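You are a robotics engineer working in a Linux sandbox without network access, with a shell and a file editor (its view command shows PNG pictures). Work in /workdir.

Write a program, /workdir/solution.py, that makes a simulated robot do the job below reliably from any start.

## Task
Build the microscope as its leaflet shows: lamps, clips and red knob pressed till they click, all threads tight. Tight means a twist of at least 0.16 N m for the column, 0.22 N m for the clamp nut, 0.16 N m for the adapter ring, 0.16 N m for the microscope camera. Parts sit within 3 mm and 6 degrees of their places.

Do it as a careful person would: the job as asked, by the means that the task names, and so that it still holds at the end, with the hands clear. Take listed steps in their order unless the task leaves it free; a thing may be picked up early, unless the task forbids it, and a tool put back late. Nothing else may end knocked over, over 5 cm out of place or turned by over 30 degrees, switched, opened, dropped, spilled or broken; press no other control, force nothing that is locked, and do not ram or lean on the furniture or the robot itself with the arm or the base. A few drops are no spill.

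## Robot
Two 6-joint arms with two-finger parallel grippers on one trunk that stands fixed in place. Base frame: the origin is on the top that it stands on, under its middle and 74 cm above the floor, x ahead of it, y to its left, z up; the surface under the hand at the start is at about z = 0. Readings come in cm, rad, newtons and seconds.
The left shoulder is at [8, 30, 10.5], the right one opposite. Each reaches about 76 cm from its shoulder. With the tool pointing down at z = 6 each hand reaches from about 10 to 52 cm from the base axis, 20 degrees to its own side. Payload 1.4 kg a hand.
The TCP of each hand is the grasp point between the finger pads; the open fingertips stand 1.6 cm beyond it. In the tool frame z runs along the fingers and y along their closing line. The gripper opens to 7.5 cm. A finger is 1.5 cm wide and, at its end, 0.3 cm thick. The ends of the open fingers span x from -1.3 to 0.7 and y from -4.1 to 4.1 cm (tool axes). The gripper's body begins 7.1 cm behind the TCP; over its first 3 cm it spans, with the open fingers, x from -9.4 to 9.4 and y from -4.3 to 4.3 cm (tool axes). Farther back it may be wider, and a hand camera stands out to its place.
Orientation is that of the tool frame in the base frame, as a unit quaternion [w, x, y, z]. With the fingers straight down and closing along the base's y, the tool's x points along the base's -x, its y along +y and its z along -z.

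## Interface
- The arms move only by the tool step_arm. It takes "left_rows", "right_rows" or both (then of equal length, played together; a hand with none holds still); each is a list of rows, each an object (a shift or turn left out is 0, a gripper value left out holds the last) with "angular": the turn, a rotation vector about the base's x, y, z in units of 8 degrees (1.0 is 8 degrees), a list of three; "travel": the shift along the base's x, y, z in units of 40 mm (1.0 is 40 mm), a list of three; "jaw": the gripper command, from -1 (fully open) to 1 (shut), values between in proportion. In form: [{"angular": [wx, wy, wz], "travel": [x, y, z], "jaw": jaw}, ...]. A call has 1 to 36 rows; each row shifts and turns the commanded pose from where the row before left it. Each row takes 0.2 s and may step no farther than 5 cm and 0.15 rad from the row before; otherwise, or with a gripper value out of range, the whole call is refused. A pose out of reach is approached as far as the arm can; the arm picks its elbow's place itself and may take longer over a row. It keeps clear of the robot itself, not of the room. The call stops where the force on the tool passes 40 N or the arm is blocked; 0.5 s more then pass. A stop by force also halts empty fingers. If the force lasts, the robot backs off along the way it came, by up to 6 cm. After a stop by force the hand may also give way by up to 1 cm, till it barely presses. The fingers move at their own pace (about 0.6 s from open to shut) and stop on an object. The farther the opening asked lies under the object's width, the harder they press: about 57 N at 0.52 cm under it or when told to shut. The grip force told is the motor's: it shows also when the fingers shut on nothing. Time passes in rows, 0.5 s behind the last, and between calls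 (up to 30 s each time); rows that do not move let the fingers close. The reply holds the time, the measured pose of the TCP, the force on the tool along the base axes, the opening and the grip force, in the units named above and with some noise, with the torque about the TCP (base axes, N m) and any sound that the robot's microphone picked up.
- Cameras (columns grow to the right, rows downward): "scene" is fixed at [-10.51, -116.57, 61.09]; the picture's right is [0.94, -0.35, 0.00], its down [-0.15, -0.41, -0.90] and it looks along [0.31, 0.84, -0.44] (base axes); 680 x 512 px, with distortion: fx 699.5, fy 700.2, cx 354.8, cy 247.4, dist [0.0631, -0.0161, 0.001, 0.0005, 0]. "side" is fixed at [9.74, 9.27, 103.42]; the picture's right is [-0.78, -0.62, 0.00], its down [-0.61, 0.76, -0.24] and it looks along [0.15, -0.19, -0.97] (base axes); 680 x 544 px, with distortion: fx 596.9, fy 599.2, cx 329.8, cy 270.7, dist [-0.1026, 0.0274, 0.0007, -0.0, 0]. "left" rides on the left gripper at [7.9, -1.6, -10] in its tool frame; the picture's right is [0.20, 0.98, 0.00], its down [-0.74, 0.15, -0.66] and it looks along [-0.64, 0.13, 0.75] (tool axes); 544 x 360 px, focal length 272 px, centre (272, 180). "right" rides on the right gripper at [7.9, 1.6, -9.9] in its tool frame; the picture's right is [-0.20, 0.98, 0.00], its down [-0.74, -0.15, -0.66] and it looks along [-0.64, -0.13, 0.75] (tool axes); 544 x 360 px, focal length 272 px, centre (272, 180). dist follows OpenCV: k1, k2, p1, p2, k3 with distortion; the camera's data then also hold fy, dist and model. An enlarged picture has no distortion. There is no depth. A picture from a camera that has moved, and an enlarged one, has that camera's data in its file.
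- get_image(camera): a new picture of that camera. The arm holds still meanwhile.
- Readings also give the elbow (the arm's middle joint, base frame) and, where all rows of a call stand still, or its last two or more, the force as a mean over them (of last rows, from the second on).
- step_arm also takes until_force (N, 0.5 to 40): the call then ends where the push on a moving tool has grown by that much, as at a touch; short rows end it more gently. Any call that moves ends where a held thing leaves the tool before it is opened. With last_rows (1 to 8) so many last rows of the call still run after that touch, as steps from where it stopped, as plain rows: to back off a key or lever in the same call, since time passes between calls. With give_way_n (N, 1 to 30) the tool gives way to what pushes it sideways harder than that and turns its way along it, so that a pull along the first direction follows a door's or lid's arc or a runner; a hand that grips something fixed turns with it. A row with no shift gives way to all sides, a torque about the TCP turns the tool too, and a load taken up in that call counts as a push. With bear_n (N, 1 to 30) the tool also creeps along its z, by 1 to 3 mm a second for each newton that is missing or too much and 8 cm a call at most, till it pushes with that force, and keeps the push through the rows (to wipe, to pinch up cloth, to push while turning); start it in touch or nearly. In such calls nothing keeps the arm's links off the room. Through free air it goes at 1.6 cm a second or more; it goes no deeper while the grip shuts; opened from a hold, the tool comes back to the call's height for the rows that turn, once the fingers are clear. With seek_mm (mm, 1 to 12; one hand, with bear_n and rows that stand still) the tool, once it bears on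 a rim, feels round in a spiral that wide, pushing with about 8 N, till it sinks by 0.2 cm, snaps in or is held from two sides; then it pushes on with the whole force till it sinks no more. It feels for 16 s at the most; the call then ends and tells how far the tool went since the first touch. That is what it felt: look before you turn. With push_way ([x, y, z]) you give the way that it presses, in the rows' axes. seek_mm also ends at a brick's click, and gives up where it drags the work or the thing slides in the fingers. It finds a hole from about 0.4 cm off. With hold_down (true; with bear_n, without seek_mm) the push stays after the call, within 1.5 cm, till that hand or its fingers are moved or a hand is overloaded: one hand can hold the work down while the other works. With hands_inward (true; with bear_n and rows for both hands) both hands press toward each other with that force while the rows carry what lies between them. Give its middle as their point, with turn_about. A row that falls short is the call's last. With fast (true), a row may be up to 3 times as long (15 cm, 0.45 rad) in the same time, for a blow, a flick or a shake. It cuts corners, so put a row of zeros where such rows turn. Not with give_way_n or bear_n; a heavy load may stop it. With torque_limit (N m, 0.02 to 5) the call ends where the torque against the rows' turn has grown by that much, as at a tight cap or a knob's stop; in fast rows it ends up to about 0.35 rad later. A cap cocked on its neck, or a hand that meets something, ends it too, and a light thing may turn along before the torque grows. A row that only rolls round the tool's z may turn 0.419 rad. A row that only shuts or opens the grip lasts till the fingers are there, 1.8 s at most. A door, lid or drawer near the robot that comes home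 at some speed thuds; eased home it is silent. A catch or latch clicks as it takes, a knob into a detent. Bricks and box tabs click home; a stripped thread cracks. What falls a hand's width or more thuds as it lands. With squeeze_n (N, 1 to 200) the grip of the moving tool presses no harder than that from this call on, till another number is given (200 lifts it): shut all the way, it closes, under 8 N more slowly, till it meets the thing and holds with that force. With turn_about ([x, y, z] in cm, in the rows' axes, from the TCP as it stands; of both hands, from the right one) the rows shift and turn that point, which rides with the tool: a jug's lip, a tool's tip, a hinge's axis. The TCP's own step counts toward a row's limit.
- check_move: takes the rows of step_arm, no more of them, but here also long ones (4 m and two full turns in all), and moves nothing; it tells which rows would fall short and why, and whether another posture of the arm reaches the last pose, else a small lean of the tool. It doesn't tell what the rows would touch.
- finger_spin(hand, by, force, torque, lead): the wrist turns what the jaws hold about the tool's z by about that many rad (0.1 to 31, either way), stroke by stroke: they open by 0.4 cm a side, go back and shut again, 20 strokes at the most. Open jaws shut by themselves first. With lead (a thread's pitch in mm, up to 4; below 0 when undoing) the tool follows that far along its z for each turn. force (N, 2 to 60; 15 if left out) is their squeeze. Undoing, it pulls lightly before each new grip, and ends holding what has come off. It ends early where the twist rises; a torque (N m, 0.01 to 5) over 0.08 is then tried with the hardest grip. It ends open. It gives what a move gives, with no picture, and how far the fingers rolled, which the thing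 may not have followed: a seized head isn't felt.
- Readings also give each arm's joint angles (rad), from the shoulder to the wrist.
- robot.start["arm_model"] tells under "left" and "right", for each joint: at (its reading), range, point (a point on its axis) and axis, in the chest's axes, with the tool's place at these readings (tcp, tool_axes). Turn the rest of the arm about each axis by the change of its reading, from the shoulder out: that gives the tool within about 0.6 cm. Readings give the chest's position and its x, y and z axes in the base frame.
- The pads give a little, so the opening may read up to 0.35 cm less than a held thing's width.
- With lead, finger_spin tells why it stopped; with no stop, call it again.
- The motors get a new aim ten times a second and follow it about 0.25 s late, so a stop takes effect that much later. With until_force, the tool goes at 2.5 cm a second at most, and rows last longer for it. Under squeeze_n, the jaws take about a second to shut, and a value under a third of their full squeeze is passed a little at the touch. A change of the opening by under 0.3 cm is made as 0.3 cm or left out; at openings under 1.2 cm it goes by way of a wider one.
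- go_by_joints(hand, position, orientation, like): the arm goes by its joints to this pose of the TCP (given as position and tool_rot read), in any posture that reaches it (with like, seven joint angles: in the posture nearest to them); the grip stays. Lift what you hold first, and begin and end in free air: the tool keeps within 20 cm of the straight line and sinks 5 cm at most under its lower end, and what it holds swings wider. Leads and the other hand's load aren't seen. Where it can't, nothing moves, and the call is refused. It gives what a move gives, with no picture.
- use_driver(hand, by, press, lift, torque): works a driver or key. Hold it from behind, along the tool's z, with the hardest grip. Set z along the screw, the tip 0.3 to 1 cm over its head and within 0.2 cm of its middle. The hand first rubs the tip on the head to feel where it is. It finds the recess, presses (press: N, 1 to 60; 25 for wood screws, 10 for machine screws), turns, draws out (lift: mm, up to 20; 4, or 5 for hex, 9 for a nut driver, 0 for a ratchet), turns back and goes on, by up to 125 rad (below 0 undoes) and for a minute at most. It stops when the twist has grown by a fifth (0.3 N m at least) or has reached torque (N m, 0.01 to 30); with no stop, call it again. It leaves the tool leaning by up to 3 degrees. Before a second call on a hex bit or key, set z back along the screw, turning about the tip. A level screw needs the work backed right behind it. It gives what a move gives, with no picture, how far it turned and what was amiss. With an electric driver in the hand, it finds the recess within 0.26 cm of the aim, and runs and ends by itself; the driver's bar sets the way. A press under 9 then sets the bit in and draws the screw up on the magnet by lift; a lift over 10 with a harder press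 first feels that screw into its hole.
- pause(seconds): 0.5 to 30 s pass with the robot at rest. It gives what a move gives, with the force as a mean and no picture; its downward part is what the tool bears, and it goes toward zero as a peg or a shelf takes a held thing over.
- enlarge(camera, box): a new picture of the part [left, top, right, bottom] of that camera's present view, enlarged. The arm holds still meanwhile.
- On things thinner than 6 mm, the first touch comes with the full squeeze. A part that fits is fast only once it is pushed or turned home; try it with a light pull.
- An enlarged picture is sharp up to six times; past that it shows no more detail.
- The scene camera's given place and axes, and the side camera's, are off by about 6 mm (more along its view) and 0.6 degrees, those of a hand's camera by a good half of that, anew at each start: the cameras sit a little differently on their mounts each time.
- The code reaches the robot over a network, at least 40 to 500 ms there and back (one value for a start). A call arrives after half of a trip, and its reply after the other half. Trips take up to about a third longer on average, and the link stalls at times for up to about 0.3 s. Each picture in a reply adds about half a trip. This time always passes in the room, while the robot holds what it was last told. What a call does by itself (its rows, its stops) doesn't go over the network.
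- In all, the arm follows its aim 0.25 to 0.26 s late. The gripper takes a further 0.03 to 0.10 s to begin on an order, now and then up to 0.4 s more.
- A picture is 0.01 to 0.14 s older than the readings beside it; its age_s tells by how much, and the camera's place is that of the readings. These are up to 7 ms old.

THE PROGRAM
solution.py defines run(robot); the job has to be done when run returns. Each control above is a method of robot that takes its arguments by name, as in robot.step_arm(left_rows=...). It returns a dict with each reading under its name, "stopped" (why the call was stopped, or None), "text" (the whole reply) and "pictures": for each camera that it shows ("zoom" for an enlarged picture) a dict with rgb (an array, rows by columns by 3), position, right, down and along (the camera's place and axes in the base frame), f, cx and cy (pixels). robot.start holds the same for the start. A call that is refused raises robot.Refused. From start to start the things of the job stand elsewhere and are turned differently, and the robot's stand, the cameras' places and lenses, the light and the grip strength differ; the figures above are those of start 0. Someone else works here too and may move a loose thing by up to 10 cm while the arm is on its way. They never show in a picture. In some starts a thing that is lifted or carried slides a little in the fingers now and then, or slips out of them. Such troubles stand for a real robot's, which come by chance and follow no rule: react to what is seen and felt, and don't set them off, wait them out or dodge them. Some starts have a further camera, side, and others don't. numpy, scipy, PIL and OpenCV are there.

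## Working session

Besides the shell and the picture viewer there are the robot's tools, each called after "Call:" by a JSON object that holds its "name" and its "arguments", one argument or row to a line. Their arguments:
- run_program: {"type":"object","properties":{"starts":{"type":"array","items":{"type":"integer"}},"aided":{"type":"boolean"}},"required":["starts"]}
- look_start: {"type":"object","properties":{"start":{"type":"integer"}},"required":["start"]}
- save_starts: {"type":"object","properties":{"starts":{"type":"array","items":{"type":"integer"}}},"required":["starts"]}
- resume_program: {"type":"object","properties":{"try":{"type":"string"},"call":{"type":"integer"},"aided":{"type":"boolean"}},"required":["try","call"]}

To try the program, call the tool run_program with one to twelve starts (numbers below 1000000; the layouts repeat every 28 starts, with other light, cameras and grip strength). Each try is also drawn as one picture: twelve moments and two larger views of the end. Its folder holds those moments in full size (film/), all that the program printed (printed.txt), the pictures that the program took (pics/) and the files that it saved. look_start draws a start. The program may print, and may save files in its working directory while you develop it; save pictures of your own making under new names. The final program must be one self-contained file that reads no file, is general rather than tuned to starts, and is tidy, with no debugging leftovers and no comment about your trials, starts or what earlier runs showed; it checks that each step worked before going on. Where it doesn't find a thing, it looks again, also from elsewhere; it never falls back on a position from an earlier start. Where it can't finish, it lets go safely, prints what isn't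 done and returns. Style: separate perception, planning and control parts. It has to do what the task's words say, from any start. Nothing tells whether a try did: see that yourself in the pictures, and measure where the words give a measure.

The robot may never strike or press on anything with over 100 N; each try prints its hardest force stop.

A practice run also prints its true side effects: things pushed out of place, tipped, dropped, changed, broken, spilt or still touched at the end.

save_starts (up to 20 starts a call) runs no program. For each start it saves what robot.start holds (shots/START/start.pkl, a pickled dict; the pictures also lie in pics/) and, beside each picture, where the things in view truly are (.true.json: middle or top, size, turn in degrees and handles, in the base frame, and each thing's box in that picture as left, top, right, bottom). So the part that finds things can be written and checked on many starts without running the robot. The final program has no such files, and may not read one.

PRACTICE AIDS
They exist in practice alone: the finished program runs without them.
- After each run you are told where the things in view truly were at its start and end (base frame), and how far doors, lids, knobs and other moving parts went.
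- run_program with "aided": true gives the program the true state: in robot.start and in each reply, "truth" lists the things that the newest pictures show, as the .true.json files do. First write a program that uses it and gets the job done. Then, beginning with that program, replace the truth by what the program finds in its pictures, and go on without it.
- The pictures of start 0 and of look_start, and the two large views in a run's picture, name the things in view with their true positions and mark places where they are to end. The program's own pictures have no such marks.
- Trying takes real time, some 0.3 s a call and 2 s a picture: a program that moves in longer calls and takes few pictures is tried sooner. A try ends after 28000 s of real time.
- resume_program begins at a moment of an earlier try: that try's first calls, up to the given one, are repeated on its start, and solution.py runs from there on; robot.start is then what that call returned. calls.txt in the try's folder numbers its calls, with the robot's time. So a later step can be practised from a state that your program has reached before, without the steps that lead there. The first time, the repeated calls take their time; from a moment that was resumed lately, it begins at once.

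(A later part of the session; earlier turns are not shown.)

Call:
{"name": "run_program", "arguments": {
  "starts": [164,165,166,167,168,169,170,171,172,173,174,175]
}}

```text
start 164: the program ran to its end; ended at 2415 s after 1308 calls; force stops 0; side effects: none; picture: runs/069_start164/film.png
truly, at the start (base frame, cm): microscope base middle [28.9, -6.7, 2.0], turned -95.0 degrees; stage plate middle [18.8, -38.3, 1.8], turned -94.0 degrees; collar middle [15.7, 9.5, 0.6], turned -82.0 degrees; lamp bracket middle [30.6, 8.5, 1.0], turned -91.0 degrees; ring light middle [44.8, -25.1, 1.1], turned -74.0 degrees; spacer tube middle [30.8, 16.4, 2.3], turned -86.0 degrees; focus arm middle [30.4, -22.1, 2.0], turned -89.0 degrees; screen bracket middle [43.7, 18.1, 0.9], turned -96.0 degrees; brass washer middle [21.0, -30.2, 1.7], turned -94.0 degrees; zoom lens middle [31.8, 22.6, 4.8], turned -107.0 degrees; small monitor middle [34.1, -40.5, 4.4], turned -94.0 degrees; stage clip middle [27.1, -39.4, 1.9], turned -94.0 degrees; spot lamp middle [27.4, -29.7, 4.4], turned -94.0 degrees; stage clip middle [26.8, -43.9, 1.9], turned -94.0 degrees; spot lamp middle [27.1, -34.4, 4.4], turned -94.0 degrees; dimmer knob middle [35.8, 16.5, 0.9], turned -89.0 degrees
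truly, at the end (base frame, cm): microscope base middle [28.9, -6.7, 2.0], turned -95.0 degrees; stage plate middle [26.5, -6.4, 2.3], turned -25.0 degrees; collar middle [36.4, -7.3, 8.2], turned -141.0 degrees; lamp bracket middle [30.6, -6.8, 9.8], turned -96.0 degrees; ring light middle [26.5, -6.4, 10.2], turned -89.0 degrees; spacer tube middle [36.4, -7.3, 13.0], turned -53.0 degrees; focus arm middle [31.0, -6.8, 17.2], turned -96.0 degrees; screen bracket middle [35.7, -14.2, 20.1], turned -96.0 degrees; brass washer middle [36.4, -7.4, 21.0], turned 150.0 degrees; zoom lens middle [26.5, -6.3, 17.0], turned 2.0 degrees; small monitor middle [35.4, -16.7, 23.4], turned -96.0 degrees; stage clip middle [29.1, -4.5, 3.1], turned -95.0 degrees; spot lamp middle [32.4, -1.1, 5.6], turned -96.0 degrees; stage clip middle [28.7, -8.9, 3.1], turned -95.0 degrees; spot lamp middle [31.4, -12.7, 5.6], turned -96.0 degrees; dimmer knob middle [19.9, -11.7, 3.2], turned 137.0 degrees
  149 s  The knob is home.
  200 s  The plate is home.
  242 s  The clip 1 is home.
  282 s  The clip 2 is home.
  346 s  The lamp 1 is home.
  346 s  Setback: no way to take the lamp 2.
  412 s  The lamp 2 is home.
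  600 s  The column is home.
  644 s  The collar is home.
  695 s  The lamp bracket is home.
  713 s  Setback: the spacer is not where it should be.
  783 s  The spacer is home.
  828 s  The ring light is home.
  876 s  The focus arm is home.
  966 s  The screen bracket is home.
 1011 s  The washer is home.
 1418 s  The nut is home.
 1472 s  The lens is home.
 1689 s  The adapter is home.
 2246 s  The camera is home.
 2399 s  The monitor is home.
 2415 s  The microscope is built.

start 165: the program ran to its end; ended at 2629 s after 1329 calls; force stops 0; side effects: none; picture: runs/069_start165/film.png
truly, at the start (base frame, cm): microscope base middle [28.9, -17.2, 2.0], turned -94.0 degrees; stage plate middle [30.6, -48.1, 1.8], turned -90.0 degrees; collar middle [18.9, 6.8, 0.6], turned -93.0 degrees; lamp bracket middle [29.1, -1.7, 1.0], turned -92.0 degrees; ring light middle [45.1, -29.8, 1.1], turned -84.0 degrees; spacer tube middle [17.0, -3.5, 2.3], turned -86.0 degrees; focus arm middle [29.6, -30.8, 2.0], turned -91.0 degrees; screen bracket middle [44.4, 3.5, 0.9], turned -111.0 degrees; brass washer middle [32.1, -39.9, 1.7], turned -90.0 degrees; zoom lens middle [36.0, 13.8, 4.8], turned -89.0 degrees; small monitor middle [46.0, -49.0, 4.4], turned -90.0 degrees; stage clip middle [38.9, -48.5, 1.9], turned -90.0 degrees; spot lamp middle [38.4, -38.8, 4.4], turned -90.0 degrees; stage clip middle [39.0, -53.0, 1.9], turned -90.0 degrees; spot lamp middle [38.4, -43.5, 4.4], turned -90.0 degrees; dimmer knob middle [28.9, 9.5, 0.9], turned -75.0 degrees
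truly, at the end (base frame, cm): microscope base middle [28.9, -17.2, 2.0], turned -94.0 degrees; stage plate middle [26.4, -17.1, 2.3], turned 40.0 degrees; collar middle [36.3, -17.8, 8.2], turned -163.0 degrees; lamp bracket middle [30.6, -17.4, 9.8], turned -95.0 degrees; ring light middle [26.4, -17.1, 10.1], turned -83.0 degrees; spacer tube middle [36.3, -17.8, 13.0], turned -97.0 degrees; focus arm middle [30.9, -17.4, 17.2], turned -95.0 degrees; screen bracket middle [35.8, -24.7, 20.1], turned -94.0 degrees; brass washer middle [36.4, -17.9, 21.0], turned -66.0 degrees; zoom lens middle [26.4, -16.9, 17.0], turned 119.0 degrees; small monitor middle [35.5, -27.2, 23.4], turned -94.0 degrees; stage clip middle [29.0, -15.1, 3.1], turned -94.0 degrees; spot lamp middle [32.3, -11.7, 5.6], turned -95.0 degrees; stage clip middle [28.7, -19.4, 3.1], turned -95.0 degrees; spot lamp middle [31.4, -23.3, 5.6], turned -95.0 degrees; dimmer knob middle [19.9, -22.4, 3.2], turned -172.0 degrees
   93 s  Setback: the nut is not where it should be.
  181 s  The knob is home.
  234 s  The plate is home.
  286 s  The clip 1 is home.
  336 s  The clip 2 is home.
  400 s  The lamp 1 is home.
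  460 s  The lamp 2 is home.
  669 s  The column is home.
  724 s  The collar is home.
  780 s  The lamp bracket is home.
  839 s  The spacer is home.
  889 s  The ring light is home.
  941 s  The focus arm is home.
  998 s  The screen bracket is home.
 1046 s  The washer is home.
 1517 s  The nut is home.
 1570 s  The lens is home.
 1778 s  The adapter is home.
 2032 s  Setback: no way to take the lens.
 2391 s  The camera is home.
 2602 s  The monitor is home.
 2629 s  The microscope is built.

start 166: the program ran to its end; ended at 804 s after 472 calls; force stops 0; side effects: none; picture: runs/069_start166/film.png
truly, at the start (base frame, cm): microscope base middle [36.4, -7.0, 2.0], turned -95.0 degrees; stage plate middle [31.7, -38.5, 1.8], turned -93.0 degrees; collar middle [16.6, 4.9, 0.6], turned -75.0 degrees; lamp bracket middle [29.7, 7.7, 1.0], turned -90.0 degrees; ring light middle [46.4, -21.2, 1.1], turned -95.0 degrees; spacer tube middle [27.7, 17.1, 2.3], turned -73.0 degrees; focus arm middle [29.7, -21.0, 2.0], turned -86.0 degrees; screen bracket middle [45.3, 17.4, 0.9], turned -103.0 degrees; brass washer middle [33.7, -30.4, 1.7], turned -93.0 degrees; zoom lens middle [36.4, 22.9, 4.8], turned -96.0 degrees; small monitor middle [47.0, -40.3, 4.4], turned -93.0 degrees; stage clip middle [40.0, -39.4, 1.9], turned -93.0 degrees; spot lamp middle [40.1, -29.7, 4.4], turned -93.0 degrees; stage clip middle [39.7, -43.9, 1.9], turned -93.0 degrees; spot lamp middle [39.8, -34.4, 4.4], turned -93.0 degrees; dimmer knob middle [32.7, 15.6, 0.9], turned -115.0 degrees
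truly, at the end (base frame, cm): microscope base middle [36.4, -7.1, 2.0], turned -95.0 degrees; stage plate middle [33.9, -6.9, 2.3], turned -107.0 degrees; collar middle [43.9, -7.7, 8.2], turned -110.0 degrees; lamp bracket middle [40.9, 8.7, 0.6], turned 71.0 degrees; ring light middle [46.4, -21.2, 1.1], turned -95.0 degrees; spacer tube middle [27.7, 17.1, 2.3], turned -73.0 degrees; focus arm middle [29.7, -21.0, 2.0], turned -86.0 degrees; screen bracket middle [45.4, 18.2, 0.9], turned -103.0 degrees; brass washer middle [33.7, -30.4, 1.7], turned -93.0 degrees; zoom lens middle [36.4, 22.9, 4.8], turned -96.0 degrees; small monitor middle [47.0, -40.3, 4.4], turned -93.0 degrees; stage clip middle [36.5, -4.9, 3.1], turned -95.0 degrees; spot lamp middle [39.9, -1.5, 5.6], turned -95.0 degrees; stage clip middle [36.2, -9.3, 3.1], turned -95.0 degrees; spot lamp middle [38.9, -13.4, 5.6], turned -80.0 degrees; dimmer knob middle [27.4, -12.1, 3.2], turned -67.0 degrees
  138 s  The knob is home.
  188 s  The plate is home.
  235 s  The clip 1 is home.
  279 s  The clip 2 is home.
  335 s  The lamp 1 is home.
  442 s  The lamp 2 is home.
  652 s  The column is home.
  700 s  The collar is home.
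  727 s  Setback: the right arm was stopped on its way: stopped in row 8 (right hand): the held thing left the tool; the commanded pose is now the measured one.
  771 s  Setback: the left arm was stopped on its way: the arm would meet the robot's body.
  775 s  Setback: the left arm was stopped on its way: the arm would meet the robot's body.
  779 s  Setback: the left arm was stopped on its way: the arm would meet the robot's body.
  782 s  Setback: the left arm was stopped on its way: the arm would meet the robot's body.
  786 s  Setback: the left arm was stopped on its way: the arm would meet the robot's body.
  790 s  Setback: the left arm was stopped on its way: the arm would meet the robot's body.
  793 s  Setback: the left arm was stopped on its way: the arm would meet the robot's body.
  803 s  Stopped: the left arm was stopped on its way: the arm would meet the robot's body. Not done: lamp bracket, spacer, ring light, focus arm, screen bracket, washer, nut, lens, adapter, camera, monitor.

start 167: the program ran to its end; ended at 2097 s after 1134 calls; force stops 0; side effects: none; picture: runs/069_start167/film.png
truly, at the start (base frame, cm): microscope base middle [32.1, -7.1, 2.0], turned -98.0 degrees; stage plate middle [25.1, -39.0, 1.8], turned -92.0 degrees; collar middle [23.7, 14.9, 0.6], turned -93.0 degrees; lamp bracket middle [28.0, 7.3, 1.0], turned -90.0 degrees; ring light middle [41.1, -22.6, 1.1], turned -101.0 degrees; spacer tube middle [31.9, 17.2, 2.3], turned -93.0 degrees; focus arm middle [27.1, -21.8, 2.0], turned -96.0 degrees; screen bracket middle [42.3, 13.6, 0.9], turned -85.0 degrees; brass washer middle [27.0, -30.9, 1.7], turned -92.0 degrees; zoom lens middle [34.2, 23.1, 4.8], turned -88.0 degrees; small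 monitor middle [40.4, -40.6, 4.4], turned -92.0 degrees; stage clip middle [33.4, -39.8, 1.9], turned -92.0 degrees; spot lamp middle [33.4, -30.1, 4.4], turned -92.0 degrees; stage clip middle [33.2, -44.3, 1.9], turned -92.0 degrees; spot lamp middle [33.2, -34.8, 4.4], turned -92.0 degrees; dimmer knob middle [36.2, 13.7, 0.9], turned -90.0 degrees
truly, at the end (base frame, cm): microscope base middle [32.1, -7.1, 2.0], turned -99.0 degrees; stage plate middle [29.6, -6.8, 2.3], turned 94.0 degrees; collar middle [39.5, -8.3, 8.2], turned -84.0 degrees; lamp bracket middle [33.8, -7.3, 9.8], turned -100.0 degrees; ring light middle [29.7, -6.6, 10.2], turned -128.0 degrees; spacer tube middle [39.5, -8.3, 13.0], turned -106.0 degrees; focus arm middle [34.1, -7.5, 17.2], turned -99.0 degrees; screen bracket middle [38.4, -15.1, 20.1], turned -99.0 degrees; brass washer middle [39.5, -8.3, 21.0], turned -45.0 degrees; zoom lens middle [29.6, -6.8, 17.0], turned -60.0 degrees; small monitor middle [38.0, -17.6, 23.4], turned -99.0 degrees; stage clip middle [32.4, -5.0, 3.1], turned -98.0 degrees; spot lamp middle [36.0, -1.8, 5.6], turned -100.0 degrees; stage clip middle [31.7, -9.3, 3.1], turned -98.0 degrees; spot lamp middle [34.2, -13.3, 5.6], turned -99.0 degrees; dimmer knob middle [22.8, -11.6, 3.2], turned -43.0 degrees
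  136 s  The knob is home.
  187 s  The plate is home.
  242 s  The clip 1 is home.
  288 s  The clip 2 is home.
  337 s  The lamp 1 is home.
  387 s  The lamp 2 is home.
  600 s  The column is home.
  647 s  The collar is home.
  704 s  The lamp bracket is home.
  758 s  The spacer is home.
  799 s  The ring light is home.
  842 s  The focus arm is home.
  890 s  The screen bracket is home.
  925 s  The washer is home.
 1295 s  The nut is home.
 1342 s  The lens is home.
 1596 s  The adapter is home.
 1950 s  The camera is home.
 2086 s  The monitor is home.
 2097 s  The microscope is built.

start 168: the program ran to its end; ended at 2993 s after 1524 calls; force stops 0; side effects: none; picture: runs/069_start168/film.png
truly, at the start (base frame, cm): microscope base middle [37.6, -6.6, 2.0], turned -84.0 degrees; stage plate middle [25.7, -41.9, 1.8], turned -75.0 degrees; collar middle [12.3, 4.8, 0.6], turned -98.0 degrees; lamp bracket middle [28.3, 8.7, 1.0], turned -92.0 degrees; ring light middle [44.2, -21.2, 1.1], turned -75.0 degrees; spacer tube middle [22.8, 17.0, 2.3], turned -99.0 degrees; focus arm middle [30.8, -21.0, 2.0], turned -89.0 degrees; screen bracket middle [45.6, 17.5, 0.9], turned -104.0 degrees; brass washer middle [25.2, -33.6, 1.7], turned -75.0 degrees; zoom lens middle [34.6, 21.3, 4.8], turned -89.0 degrees; small monitor middle [40.9, -39.0, 4.4], turned -75.0 degrees; stage clip middle [34.0, -40.3, 1.9], turned -75.0 degrees; spot lamp middle [31.1, -31.0, 4.4], turned -75.0 degrees; stage clip middle [35.1, -44.7, 1.9], turned -75.0 degrees; spot lamp middle [32.3, -35.6, 4.4], turned -75.0 degrees; dimmer knob middle [32.1, 15.3, 0.9], turned -65.0 degrees
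truly, at the end (base frame, cm): microscope base middle [37.6, -6.6, 2.0], turned -84.0 degrees; stage plate middle [35.1, -6.8, 2.3], turned 73.0 degrees; collar middle [45.0, -5.8, 8.2], turned -147.0 degrees; lamp bracket middle [39.3, -6.3, 9.8], turned -85.0 degrees; ring light middle [35.1, -6.6, 10.1], turned -26.0 degrees; spacer tube middle [45.0, -5.8, 13.0], turned -63.0 degrees; focus arm middle [39.6, -6.4, 17.2], turned -84.0 degrees; screen bracket middle [45.7, -12.7, 20.1], turned -84.0 degrees; brass washer middle [45.1, -5.9, 21.0], turned -13.0 degrees; zoom lens middle [35.1, -6.8, 17.0], turned -60.0 degrees; small monitor middle [45.9, -15.2, 23.4], turned -84.0 degrees; stage clip middle [37.3, -4.4, 3.1], turned -84.0 degrees; spot lamp middle [40.0, -0.5, 5.6], turned -85.0 degrees; stage clip middle [37.8, -8.8, 3.1], turned -83.0 degrees; spot lamp middle [41.2, -12.0, 5.6], turned -85.0 degrees; dimmer knob middle [29.7, -13.2, 3.2], turned -16.0 degrees
  170 s  The knob is home.
  237 s  The plate is home.
  302 s  The clip 1 is home.
  354 s  The clip 2 is home.
  423 s  The lamp 1 is home.
  490 s  The lamp 2 is home.
  715 s  The column is home.
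  763 s  The collar is home.
  821 s  The lamp bracket is home.
  885 s  The spacer is home.
  933 s  The ring light is home.
  986 s  The focus arm is home.
 1097 s  The screen bracket is home.
 1145 s  The washer is home.
 1592 s  The nut is home.
 1643 s  The lens is home.
 1855 s  The adapter is home.
 2824 s  The camera is home.
 2980 s  The monitor is home.
 2993 s  The microscope is built.

start 169: the program ran to its end; ended at 2338 s after 1369 calls; force stops 0; side effects: none; picture: runs/069_start169/film.png
truly, at the start (base frame, cm): microscope base middle [32.2, -7.7, 2.0], turned -97.0 degrees; stage plate middle [32.0, -42.8, 1.8], turned -90.0 degrees; collar middle [24.8, 19.3, 0.6], turned -99.0 degrees; lamp bracket middle [27.2, 6.9, 1.0], turned -92.0 degrees; ring light middle [40.3, -25.1, 1.1], turned -68.0 degrees; spacer tube middle [30.3, 14.9, 2.3], turned -68.0 degrees; focus arm middle [26.5, -22.3, 2.0], turned -91.0 degrees; screen bracket middle [44.2, 16.5, 0.9], turned -97.0 degrees; brass washer middle [33.6, -34.6, 1.7], turned -90.0 degrees; zoom lens middle [31.7, 22.1, 4.8], turned -113.0 degrees; small monitor middle [47.4, -43.8, 4.4], turned -90.0 degrees; stage clip middle [40.4, -43.3, 1.9], turned -90.0 degrees; spot lamp middle [39.9, -33.6, 4.4], turned -90.0 degrees; stage clip middle [40.4, -47.8, 1.9], turned -90.0 degrees; spot lamp middle [39.9, -38.3, 4.4], turned -90.0 degrees; dimmer knob middle [38.0, 11.9, 0.9], turned -81.0 degrees
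truly, at the end (base frame, cm): microscope base middle [32.2, -7.7, 2.0], turned -97.0 degrees; stage plate middle [29.7, -7.3, 2.3], turned 24.0 degrees; collar middle [39.6, -8.5, 8.2], turned -173.0 degrees; lamp bracket middle [33.9, -7.8, 9.8], turned -97.0 degrees; ring light middle [29.7, -7.3, 10.1], turned -32.0 degrees; spacer tube middle [39.6, -8.6, 13.0], turned -106.0 degrees; focus arm middle [34.2, -7.9, 17.2], turned -97.0 degrees; screen bracket middle [38.7, -15.4, 20.1], turned -97.0 degrees; brass washer middle [39.6, -8.6, 21.0], turned -71.0 degrees; zoom lens middle [29.6, -7.3, 17.0], turned -172.0 degrees; small monitor middle [38.4, -17.9, 23.4], turned -98.0 degrees; stage clip middle [32.4, -5.5, 3.1], turned -96.0 degrees; spot lamp middle [35.8, -2.2, 5.6], turned -97.0 degrees; stage clip middle [31.9, -9.9, 3.1], turned -96.0 degrees; spot lamp middle [34.5, -13.8, 5.6], turned -97.0 degrees; dimmer knob middle [23.1, -12.5, 3.2], turned -46.0 degrees
  129 s  The knob is home.
  176 s  The plate is home.
  230 s  The clip 1 is home.
  276 s  The clip 2 is home.
  335 s  The lamp 1 is home.
  378 s  The lamp 2 is home.
  585 s  The column is home.
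  636 s  The collar is home.
  687 s  The lamp bracket is home.
  736 s  The spacer is home.
  780 s  The ring light is home.
  819 s  The focus arm is home.
  900 s  The screen bracket is home.
  941 s  The washer is home.
 1042 s  Setback: no free path for the right arm.
 1387 s  The nut is home.
 1427 s  The lens is home.
 1631 s  The adapter is home.
 2205 s  The camera is home.
 2322 s  The monitor is home.
 2338 s  The microscope is built.

start 170: the program ran to its end; ended at 2290 s after 1327 calls; force stops 0; side effects: none; picture: runs/069_start170/film.png
truly, at the start (base frame, cm): microscope base middle [33.8, -8.3, 2.0], turned -91.0 degrees; stage plate middle [23.2, -37.8, 1.8], turned -107.0 degrees; collar middle [22.7, 17.5, 0.6], turned -94.0 degrees; lamp bracket middle [31.7, 7.6, 1.0], turned -85.0 degrees; ring light middle [43.0, -21.2, 1.1], turned -90.0 degrees; spacer tube middle [27.9, 19.0, 2.3], turned -109.0 degrees; focus arm middle [27.5, -21.1, 2.0], turned -92.0 degrees; screen bracket middle [45.0, 17.7, 0.9], turned -99.0 degrees; brass washer middle [27.2, -30.4, 1.7], turned -107.0 degrees; zoom lens middle [34.1, 22.5, 4.8], turned -80.0 degrees; small monitor middle [37.6, -43.3, 4.4], turned -107.0 degrees; stage clip middle [31.0, -40.8, 1.9], turned -107.0 degrees; spot lamp middle [33.5, -31.4, 4.4], turned -107.0 degrees; stage clip middle [29.7, -45.1, 1.9], turned -107.0 degrees; spot lamp middle [32.1, -35.9, 4.4], turned -107.0 degrees; dimmer knob middle [34.0, 16.8, 0.9], turned -95.0 degrees
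truly, at the end (base frame, cm): microscope base middle [33.8, -8.2, 2.0], turned -92.0 degrees; stage plate middle [31.3, -8.2, 2.3], turned 40.0 degrees; collar middle [41.3, -8.5, 8.2], turned -141.0 degrees; lamp bracket middle [35.5, -8.3, 9.8], turned -92.0 degrees; ring light middle [31.4, -8.1, 10.1], turned -151.0 degrees; spacer tube middle [41.3, -8.5, 13.0], turned -118.0 degrees; focus arm middle [35.8, -8.2, 17.2], turned -93.0 degrees; screen bracket middle [41.0, -15.3, 20.1], turned -92.0 degrees; brass washer middle [41.4, -8.5, 21.0], turned -80.0 degrees; zoom lens middle [31.3, -8.0, 17.0], turned -150.0 degrees; small monitor middle [40.9, -17.9, 23.4], turned -92.0 degrees; stage clip middle [33.9, -6.0, 3.1], turned -92.0 degrees; spot lamp middle [37.0, -2.5, 5.6], turned -92.0 degrees; stage clip middle [33.7, -10.4, 3.1], turned -93.0 degrees; spot lamp middle [36.7, -14.1, 5.6], turned -92.0 degrees; dimmer knob middle [25.2, -13.8, 3.2], turned -150.0 degrees
  141 s  The knob is home.
  188 s  The plate is home.
  230 s  The clip 1 is home.
  282 s  The clip 2 is home.
  336 s  The lamp 1 is home.
  380 s  The lamp 2 is home.
  564 s  The column is home.
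  607 s  The collar is home.
  656 s  The lamp bracket is home.
  706 s  The spacer is home.
  747 s  The ring light is home.
  792 s  The focus arm is home.
  875 s  The screen bracket is home.
  914 s  The washer is home.
 1360 s  The nut is home.
 1402 s  The lens is home.
 1604 s  The adapter is home.
 2121 s  The camera is home.
 2272 s  The monitor is home.
 2290 s  The microscope is built.

start 171: the program ran to its end; ended at 2085 s after 1305 calls; force stops 0; side effects: none; picture: runs/069_start171/film.png
truly, at the start (base frame, cm): microscope base middle [33.1, -7.3, 2.0], turned -83.0 degrees; stage plate middle [22.2, -39.5, 1.8], turned -98.0 degrees; collar middle [16.2, 6.4, 0.6], turned -121.0 degrees; lamp bracket middle [31.3, 8.2, 1.0], turned -95.0 degrees; ring light middle [42.8, -22.2, 1.1], turned -99.0 degrees; spacer tube middle [32.0, 18.4, 2.3], turned -90.0 degrees; focus arm middle [25.9, -21.7, 2.0], turned -83.0 degrees; screen bracket middle [43.3, 13.3, 0.9], turned -90.0 degrees; brass washer middle [25.0, -31.6, 1.7], turned -98.0 degrees; zoom lens middle [38.2, 27.0, 4.8], turned -80.0 degrees; small monitor middle [37.3, -42.7, 4.4], turned -98.0 degrees; stage clip middle [30.4, -41.2, 1.9], turned -98.0 degrees; spot lamp middle [31.4, -31.5, 4.4], turned -98.0 degrees; stage clip middle [29.7, -45.6, 1.9], turned -98.0 degrees; spot lamp middle [30.7, -36.2, 4.4], turned -98.0 degrees; dimmer knob middle [36.6, 18.0, 0.9], turned -74.0 degrees
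truly, at the end (base frame, cm): microscope base middle [33.1, -7.3, 2.0], turned -83.0 degrees; stage plate middle [30.6, -7.6, 2.3], turned 49.0 degrees; collar middle [40.5, -6.4, 8.2], turned 168.0 degrees; lamp bracket middle [34.8, -7.0, 9.8], turned -84.0 degrees; ring light middle [30.6, -7.4, 10.1], turned -65.0 degrees; spacer tube middle [40.5, -6.4, 13.0], turned -78.0 degrees; focus arm middle [35.1, -7.1, 17.2], turned -83.0 degrees; screen bracket middle [41.3, -13.2, 20.2], turned -83.0 degrees; brass washer middle [40.5, -6.4, 21.0], turned -30.0 degrees; zoom lens middle [30.6, -7.6, 16.9], turned -96.0 degrees; small monitor middle [41.5, -15.7, 23.5], turned -83.0 degrees; stage clip middle [32.8, -5.1, 3.1], turned -83.0 degrees; spot lamp middle [35.4, -1.2, 5.6], turned -83.0 degrees; stage clip middle [33.3, -9.5, 3.1], turned -83.0 degrees; spot lamp middle [36.8, -12.7, 5.6], turned -83.0 degrees; dimmer knob middle [25.4, -14.1, 3.2], turned -38.0 degrees
  128 s  The knob is home.
  172 s  The plate is home.
  223 s  The clip 1 is home.
  271 s  The clip 2 is home.
  323 s  The lamp 1 is home.
  368 s  The lamp 2 is home.
  575 s  The column is home.
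  614 s  The collar is home.
  658 s  The lamp bracket is home.
  708 s  The spacer is home.
  747 s  The ring light is home.
  782 s  The focus arm is home.
  820 s  The screen bracket is home.
  852 s  The washer is home.
 1208 s  The nut is home.
 1242 s  The lens is home.
 1428 s  The adapter is home.
 1946 s  The camera is home.
 2074 s  The monitor is home.
 2085 s  The microscope is built.

start 172: the program ran to its end; ended at 2473 s after 1358 calls; force stops 0; side effects: none; picture: runs/069_start172/film.png
truly, at the start (base frame, cm): microscope base middle [37.1, -7.4, 2.0], turned -83.0 degrees; stage plate middle [24.7, -38.0, 1.8], turned -102.0 degrees; collar middle [15.8, 12.3, 0.6], turned -105.0 degrees; lamp bracket middle [27.5, 9.1, 1.0], turned -89.0 degrees; ring light middle [42.9, -21.7, 1.1], turned -90.0 degrees; spacer tube middle [29.1, 17.3, 2.3], turned -95.0 degrees; focus arm middle [29.6, -21.2, 2.0], turned -90.0 degrees; screen bracket middle [46.6, 12.4, 0.9], turned -82.0 degrees; brass washer middle [27.9, -30.3, 1.7], turned -102.0 degrees; zoom lens middle [37.1, 21.4, 4.8], turned -89.0 degrees; small monitor middle [39.6, -42.1, 4.4], turned -102.0 degrees; stage clip middle [32.8, -40.2, 1.9], turned -102.0 degrees; spot lamp middle [34.3, -30.6, 4.4], turned -102.0 degrees; stage clip middle [31.9, -44.6, 1.9], turned -102.0 degrees; spot lamp middle [33.4, -35.2, 4.4], turned -102.0 degrees; dimmer knob middle [38.3, 11.8, 0.9], turned -76.0 degrees
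truly, at the end (base frame, cm): microscope base middle [37.2, -7.5, 2.0], turned -82.0 degrees; stage plate middle [34.7, -7.9, 2.3], turned 27.0 degrees; collar middle [44.6, -6.6, 8.2], turned -155.0 degrees; lamp bracket middle [38.9, -7.3, 9.8], turned -83.0 degrees; ring light middle [34.7, -7.8, 10.1], turned -40.0 degrees; spacer tube middle [44.6, -6.6, 13.0], turned -141.0 degrees; focus arm middle [39.2, -7.1, 17.2], turned -84.0 degrees; screen bracket middle [45.5, -13.3, 20.1], turned -83.0 degrees; brass washer middle [44.7, -6.6, 21.0], turned -52.0 degrees; zoom lens middle [34.7, -7.6, 17.0], turned -167.0 degrees; small monitor middle [45.8, -15.8, 23.4], turned -82.0 degrees; stage clip middle [36.9, -5.3, 3.1], turned -83.0 degrees; spot lamp middle [39.4, -1.4, 5.6], turned -83.0 degrees; stage clip middle [37.5, -9.7, 3.1], turned -83.0 degrees; spot lamp middle [41.0, -12.9, 5.6], turned -83.0 degrees; dimmer knob middle [29.5, -14.4, 3.2], turned -170.0 degrees
  134 s  The knob is home.
  185 s  The plate is home.
  235 s  The clip 1 is home.
  282 s  The clip 2 is home.
  351 s  The lamp 1 is home.
  396 s  The lamp 2 is home.
  604 s  The column is home.
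  655 s  The collar is home.
  706 s  The lamp bracket is home.
  762 s  The spacer is home.
  802 s  The ring light is home.
  824 s  Setback: the right arm was stopped on its way: stopped in row 1 (right hand): the held thing left the tool; the commanded pose is now the measured one.
  889 s  The focus arm is home.
  914 s  Setback: the right arm was stopped on its way: stopped in row 5 (right hand): the held thing left the tool; the commanded pose is now the measured one.
 1000 s  The screen bracket is home.
 1048 s  The washer is home.
 1452 s  The nut is home.
 1493 s  The lens is home.
 1708 s  The adapter is home.
 1720 s  Setback: the camera is not where it should be.
 2272 s  The camera is home.
 2451 s  The monitor is home.
 2472 s  The microscope is built.

start 173: the program ran to its end; ended at 2476 s after 1362 calls; force stops 0; side effects: none; picture: runs/069_start173/film.png
truly, at the start (base frame, cm): microscope base middle [28.3, -7.0, 2.0], turned -91.0 degrees; stage plate middle [25.8, -40.7, 1.8], turned -81.0 degrees; collar middle [18.5, 8.9, 0.6], turned -92.0 degrees; lamp bracket middle [29.8, 8.3, 1.0], turned -90.0 degrees; ring light middle [42.9, -20.8, 1.1], turned -88.0 degrees; spacer tube middle [32.1, 19.2, 2.3], turned -93.0 degrees; focus arm middle [30.8, -20.6, 2.0], turned -87.0 degrees; screen bracket middle [42.6, 14.3, 0.9], turned -93.0 degrees; brass washer middle [26.0, -32.3, 1.7], turned -81.0 degrees; zoom lens middle [37.5, 27.2, 4.8], turned -105.0 degrees; small monitor middle [41.1, -39.2, 4.4], turned -81.0 degrees; stage clip middle [34.1, -39.8, 1.9], turned -81.0 degrees; spot lamp middle [32.1, -30.3, 4.4], turned -81.0 degrees; stage clip middle [34.9, -44.3, 1.9], turned -81.0 degrees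; spot lamp middle [32.9, -35.0, 4.4], turned -81.0 degrees; dimmer knob middle [28.4, 14.4, 0.9], turned -95.0 degrees
truly, at the end (base frame, cm): microscope base middle [28.3, -7.0, 2.0], turned -91.0 degrees; stage plate middle [25.9, -6.9, 2.3], turned 68.0 degrees; collar middle [35.8, -7.0, 8.2], turned 17.0 degrees; lamp bracket middle [30.0, -7.0, 9.8], turned -91.0 degrees; ring light middle [25.8, -6.9, 10.1], turned -108.0 degrees; spacer tube middle [35.8, -7.0, 13.0], turned -151.0 degrees; focus arm middle [30.4, -7.0, 17.2], turned -91.0 degrees; screen bracket middle [35.8, -13.9, 20.1], turned -90.0 degrees; brass washer middle [35.9, -7.1, 21.0], turned 1.0 degrees; zoom lens middle [25.9, -6.9, 17.0], turned 163.0 degrees; small monitor middle [35.8, -16.4, 23.4], turned -90.0 degrees; stage clip middle [28.3, -4.8, 3.1], turned -90.0 degrees; spot lamp middle [31.4, -1.2, 5.6], turned -91.0 degrees; stage clip middle [28.3, -9.2, 3.1], turned -90.0 degrees; spot lamp middle [31.3, -12.8, 5.6], turned -91.0 degrees; dimmer knob middle [19.8, -12.7, 3.2], turned 148.0 degrees
  212 s  The knob is home.
  265 s  The plate is home.
  317 s  The clip 1 is home.
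  358 s  The clip 2 is home.
  409 s  The lamp 1 is home.
  453 s  The lamp 2 is home.
  658 s  The column is home.
  721 s  The collar is home.
  788 s  The lamp bracket is home.
  851 s  The spacer is home.
  898 s  The ring light is home.
  942 s  The focus arm is home.
  990 s  The screen bracket is home.
 1030 s  The washer is home.
 1430 s  The nut is home.
 1477 s  The lens is home.
 1696 s  The adapter is home.
 2314 s  The camera is home.
 2459 s  The monitor is home.
 2476 s  The microscope is built.

start 174: the program ran to its end; ended at 2826 s after 1399 calls; force stops 0; side effects: none; picture: runs/069_start174/film.png
truly, at the start (base frame, cm): microscope base middle [34.8, -6.7, 2.0], turned -96.0 degrees; stage plate middle [30.4, -40.0, 1.8], turned -94.0 degrees; collar middle [14.9, 5.5, 0.6], turned -64.0 degrees; lamp bracket middle [30.2, 8.6, 1.0], turned -87.0 degrees; ring light middle [43.8, -21.5, 1.1], turned -111.0 degrees; spacer tube middle [25.0, 16.4, 2.3], turned -72.0 degrees; focus arm middle [28.8, -22.0, 2.0], turned -86.0 degrees; screen bracket middle [46.3, 12.7, 0.9], turned -79.0 degrees; brass washer middle [32.6, -32.0, 1.7], turned -94.0 degrees; zoom lens middle [38.5, 26.7, 4.8], turned -72.0 degrees; small monitor middle [45.7, -42.1, 4.4], turned -94.0 degrees; stage clip middle [38.7, -41.1, 1.9], turned -94.0 degrees; spot lamp middle [38.9, -31.4, 4.4], turned -94.0 degrees; stage clip middle [38.4, -45.6, 1.9], turned -94.0 degrees; spot lamp middle [38.6, -36.1, 4.4], turned -94.0 degrees; dimmer knob middle [34.0, 15.4, 0.9], turned -104.0 degrees
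truly, at the end (base frame, cm): microscope base middle [34.8, -6.7, 2.0], turned -96.0 degrees; stage plate middle [32.3, -6.5, 2.3], turned -72.0 degrees; collar middle [42.3, -7.5, 8.2], turned -103.0 degrees; lamp bracket middle [36.5, -6.9, 9.8], turned -96.0 degrees; ring light middle [32.4, -6.5, 10.2], turned -88.0 degrees; spacer tube middle [42.3, -7.5, 13.0], turned -48.0 degrees; focus arm middle [36.8, -7.0, 17.2], turned -95.0 degrees; screen bracket middle [41.6, -14.3, 20.1], turned -95.0 degrees; brass washer middle [42.3, -7.5, 21.0], turned -94.0 degrees; zoom lens middle [32.3, -6.6, 17.0], turned -50.0 degrees; small monitor middle [41.4, -16.8, 23.4], turned -95.0 degrees; stage clip middle [35.0, -4.6, 3.1], turned -95.0 degrees; spot lamp middle [38.4, -1.3, 5.6], turned -96.0 degrees; stage clip middle [34.6, -8.9, 3.1], turned -96.0 degrees; spot lamp middle [37.3, -12.8, 5.6], turned -96.0 degrees; dimmer knob middle [25.8, -11.7, 3.2], turned -67.0 degrees
  185 s  The knob is home.
  240 s  The plate is home.
  296 s  The clip 1 is home.
  359 s  The clip 2 is home.
  420 s  The lamp 1 is home.
  477 s  The lamp 2 is home.
  715 s  The column is home.
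  770 s  The collar is home.
  831 s  The lamp bracket is home.
  900 s  The spacer is home.
  951 s  The ring light is home.
 1014 s  The focus arm is home.
 1073 s  The screen bracket is home.
 1120 s  The washer is home.
 1592 s  The nut is home.
 1645 s  The lens is home.
 1875 s  The adapter is home.
 2265 s  Setback: the focus arm is not where it should be.
 2596 s  The camera is home.
 2806 s  The monitor is home.
 2826 s  The microscope is built.

start 175: the program ran to its end; ended at 2631 s after 1518 calls; force stops 0; side effects: none; picture: runs/069_start175/film.png
truly, at the start (base frame, cm): microscope base middle [35.1, -7.1, 2.0], turned -83.0 degrees; stage plate middle [32.9, -38.5, 1.8], turned -89.0 degrees; collar middle [11.4, 4.8, 0.6], turned -58.0 degrees; lamp bracket middle [30.7, 8.9, 1.0], turned -91.0 degrees; ring light middle [43.5, -21.2, 1.1], turned -84.0 degrees; spacer tube middle [24.4, 16.8, 2.3], turned -81.0 degrees; focus arm middle [29.6, -21.2, 2.0], turned -90.0 degrees; screen bracket middle [44.1, 15.5, 0.9], turned -75.0 degrees; brass washer middle [34.3, -30.3, 1.7], turned -89.0 degrees; zoom lens middle [35.7, 22.8, 4.8], turned -95.0 degrees; small monitor middle [48.3, -39.1, 4.4], turned -89.0 degrees; stage clip middle [41.3, -38.8, 1.9], turned -89.0 degrees; spot lamp middle [40.6, -29.1, 4.4], turned -89.0 degrees; stage clip middle [41.4, -43.3, 1.9], turned -89.0 degrees; spot lamp middle [40.7, -33.8, 4.4], turned -89.0 degrees; dimmer knob middle [30.9, 15.8, 0.9], turned -77.0 degrees
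truly, at the end (base frame, cm): microscope base middle [35.0, -7.1, 2.0], turned -83.0 degrees; stage plate middle [32.6, -7.4, 2.3], turned 37.0 degrees; collar middle [42.5, -6.2, 8.2], turned -105.0 degrees; lamp bracket middle [36.7, -6.9, 9.8], turned -83.0 degrees; ring light middle [32.5, -7.5, 10.1], turned -81.0 degrees; spacer tube middle [42.5, -6.2, 13.0], turned -63.0 degrees; focus arm middle [37.1, -6.9, 17.2], turned -83.0 degrees; screen bracket middle [43.3, -13.0, 20.1], turned -83.0 degrees; brass washer middle [42.5, -6.2, 21.0], turned -81.0 degrees; zoom lens middle [32.5, -7.4, 17.0], turned -28.0 degrees; small monitor middle [43.6, -15.5, 23.4], turned -83.0 degrees; stage clip middle [34.7, -4.9, 3.1], turned -83.0 degrees; spot lamp middle [37.3, -1.0, 5.6], turned -84.0 degrees; stage clip middle [35.3, -9.3, 3.1], turned -83.0 degrees; spot lamp middle [38.7, -12.5, 5.6], turned -84.0 degrees; dimmer knob middle [27.3, -13.9, 3.2], turned -102.0 degrees
  196 s  Setback: the knob doesn't go in.
  287 s  Setback: the knob doesn't go in.
  321 s  The knob is home.
  363 s  The plate is home.
  411 s  The clip 1 is home.
  455 s  The clip 2 is home.
  509 s  The lamp 1 is home.
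  566 s  The lamp 2 is home.
  765 s  The column is home.
  808 s  The collar is home.
  862 s  The lamp bracket is home.
  913 s  The spacer is home.
  952 s  The ring light is home.
 1002 s  The focus arm is home.
 1095 s  The screen bracket is home.
 1136 s  The washer is home.
 1592 s  The nut is home.
 1638 s  The lens is home.
 1860 s  The adapter is home.
 2366 s  The camera is home.
 2474 s  Setback: no hold in which the monitor can be put home.
 2620 s  The monitor is home.
 2631 s  The microscope is built.
```

```bash
cd /workdir && cat runs/069_start166/printed.txt && tail -60 runs/069_start166/calls.txt | cut -c1-260; ls runs/069_start166/pics | tail -20
```

```text
  138 s  The knob is home.
  188 s  The plate is home.
  235 s  The clip 1 is home.
  279 s  The clip 2 is home.
  335 s  The lamp 1 is home.
  442 s  The lamp 2 is home.
  652 s  The column is home.
  700 s  The collar is home.
  727 s  Setback: the right arm was stopped on its way: stopped in row 8 (right hand): the held thing left the tool; the commanded pose is now the measured one.
  771 s  Setback: the left arm was stopped on its way: the arm would meet the robot's body.
  775 s  Setback: the left arm was stopped on its way: the arm would meet the robot's body.
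  779 s  Setback: the left arm was stopped on its way: the arm would meet the robot's body.
  782 s  Setback: the left arm was stopped on its way: the arm would meet the robot's body.
  786 s  Setback: the left arm was stopped on its way: the arm would meet the robot's body.
  790 s  Setback: the left arm was stopped on its way: the arm would meet the robot's body.
  793 s  Setback: the left arm was stopped on its way: the arm would meet the robot's body.
  803 s  Stopped: the left arm was stopped on its way: the arm would meet the robot's body. Not done: lamp bracket, spacer, ring light, focus arm, screen bracket, washer, nut, lens, adapter, camera, monitor.
413 689.0 s step_arm
414 691.0 s step_arm
415 692.4 s step_arm
416 694.0 s step_arm
417 695.6 s step_arm
418 696.6 s step_arm
419 697.8 s step_arm
420 699.7 s step_arm
421 700.0 s enlarge
422 700.5 s enlarge
423 705.6 s step_arm
424 709.4 s step_arm
425 714.0 s step_arm
426 714.3 s get_image
427 715.0 s get_image
428 716.9 s step_arm
429 717.2 s get_image
430 719.1 s step_arm
431 720.1 s step_arm
432 721.8 s step_arm
433 723.4 s step_arm
434 723.7 s get_image
435 726.9 s step_arm
436 727.9 s step_arm
437 728.9 s step_arm
438 730.0 s step_arm
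439 731.1 s step_arm
440 733.1 s step_arm
441 733.6 s get_image
442 739.4 s step_arm
443 743.4 s step_arm
444 743.7 s get_image
445 753.4 s step_arm
446 753.7 s get_image
447 757.6 s enlarge
448 761.4 s step_arm
449 761.7 s get_image
450 771.4 s step_arm
451 772.4 s step_arm
452 773.4 s step_arm
453 775.0 s step_arm
454 776.0 s step_arm
455 777.0 s step_arm
456 778.7 s step_arm
457 779.7 s step_arm
458 780.7 s step_arm
459 782.3 s step_arm
460 783.4 s step_arm
461 784.4 s step_arm
462 785.9 s step_arm
463 786.9 s step_arm
464 787.9 s step_arm
465 789.6 s step_arm
466 790.6 s step_arm
467 791.6 s step_arm
468 793.3 s step_arm
469 794.2 s step_arm
470 795.2 s step_arm
471 802.4 s step_arm
472 803.4 s step_arm
470_zoom.json
470_zoom.png
474_right.json
474_right.png
475_right.json
475_right.png
477_right.json
477_right.png
482_right.json
482_right.png
489_right.json
489_right.png
493_left.json
493_left.png
495_left.json
495_left.png
496_zoom.json
496_zoom.png
498_left.json
498_left.png
```

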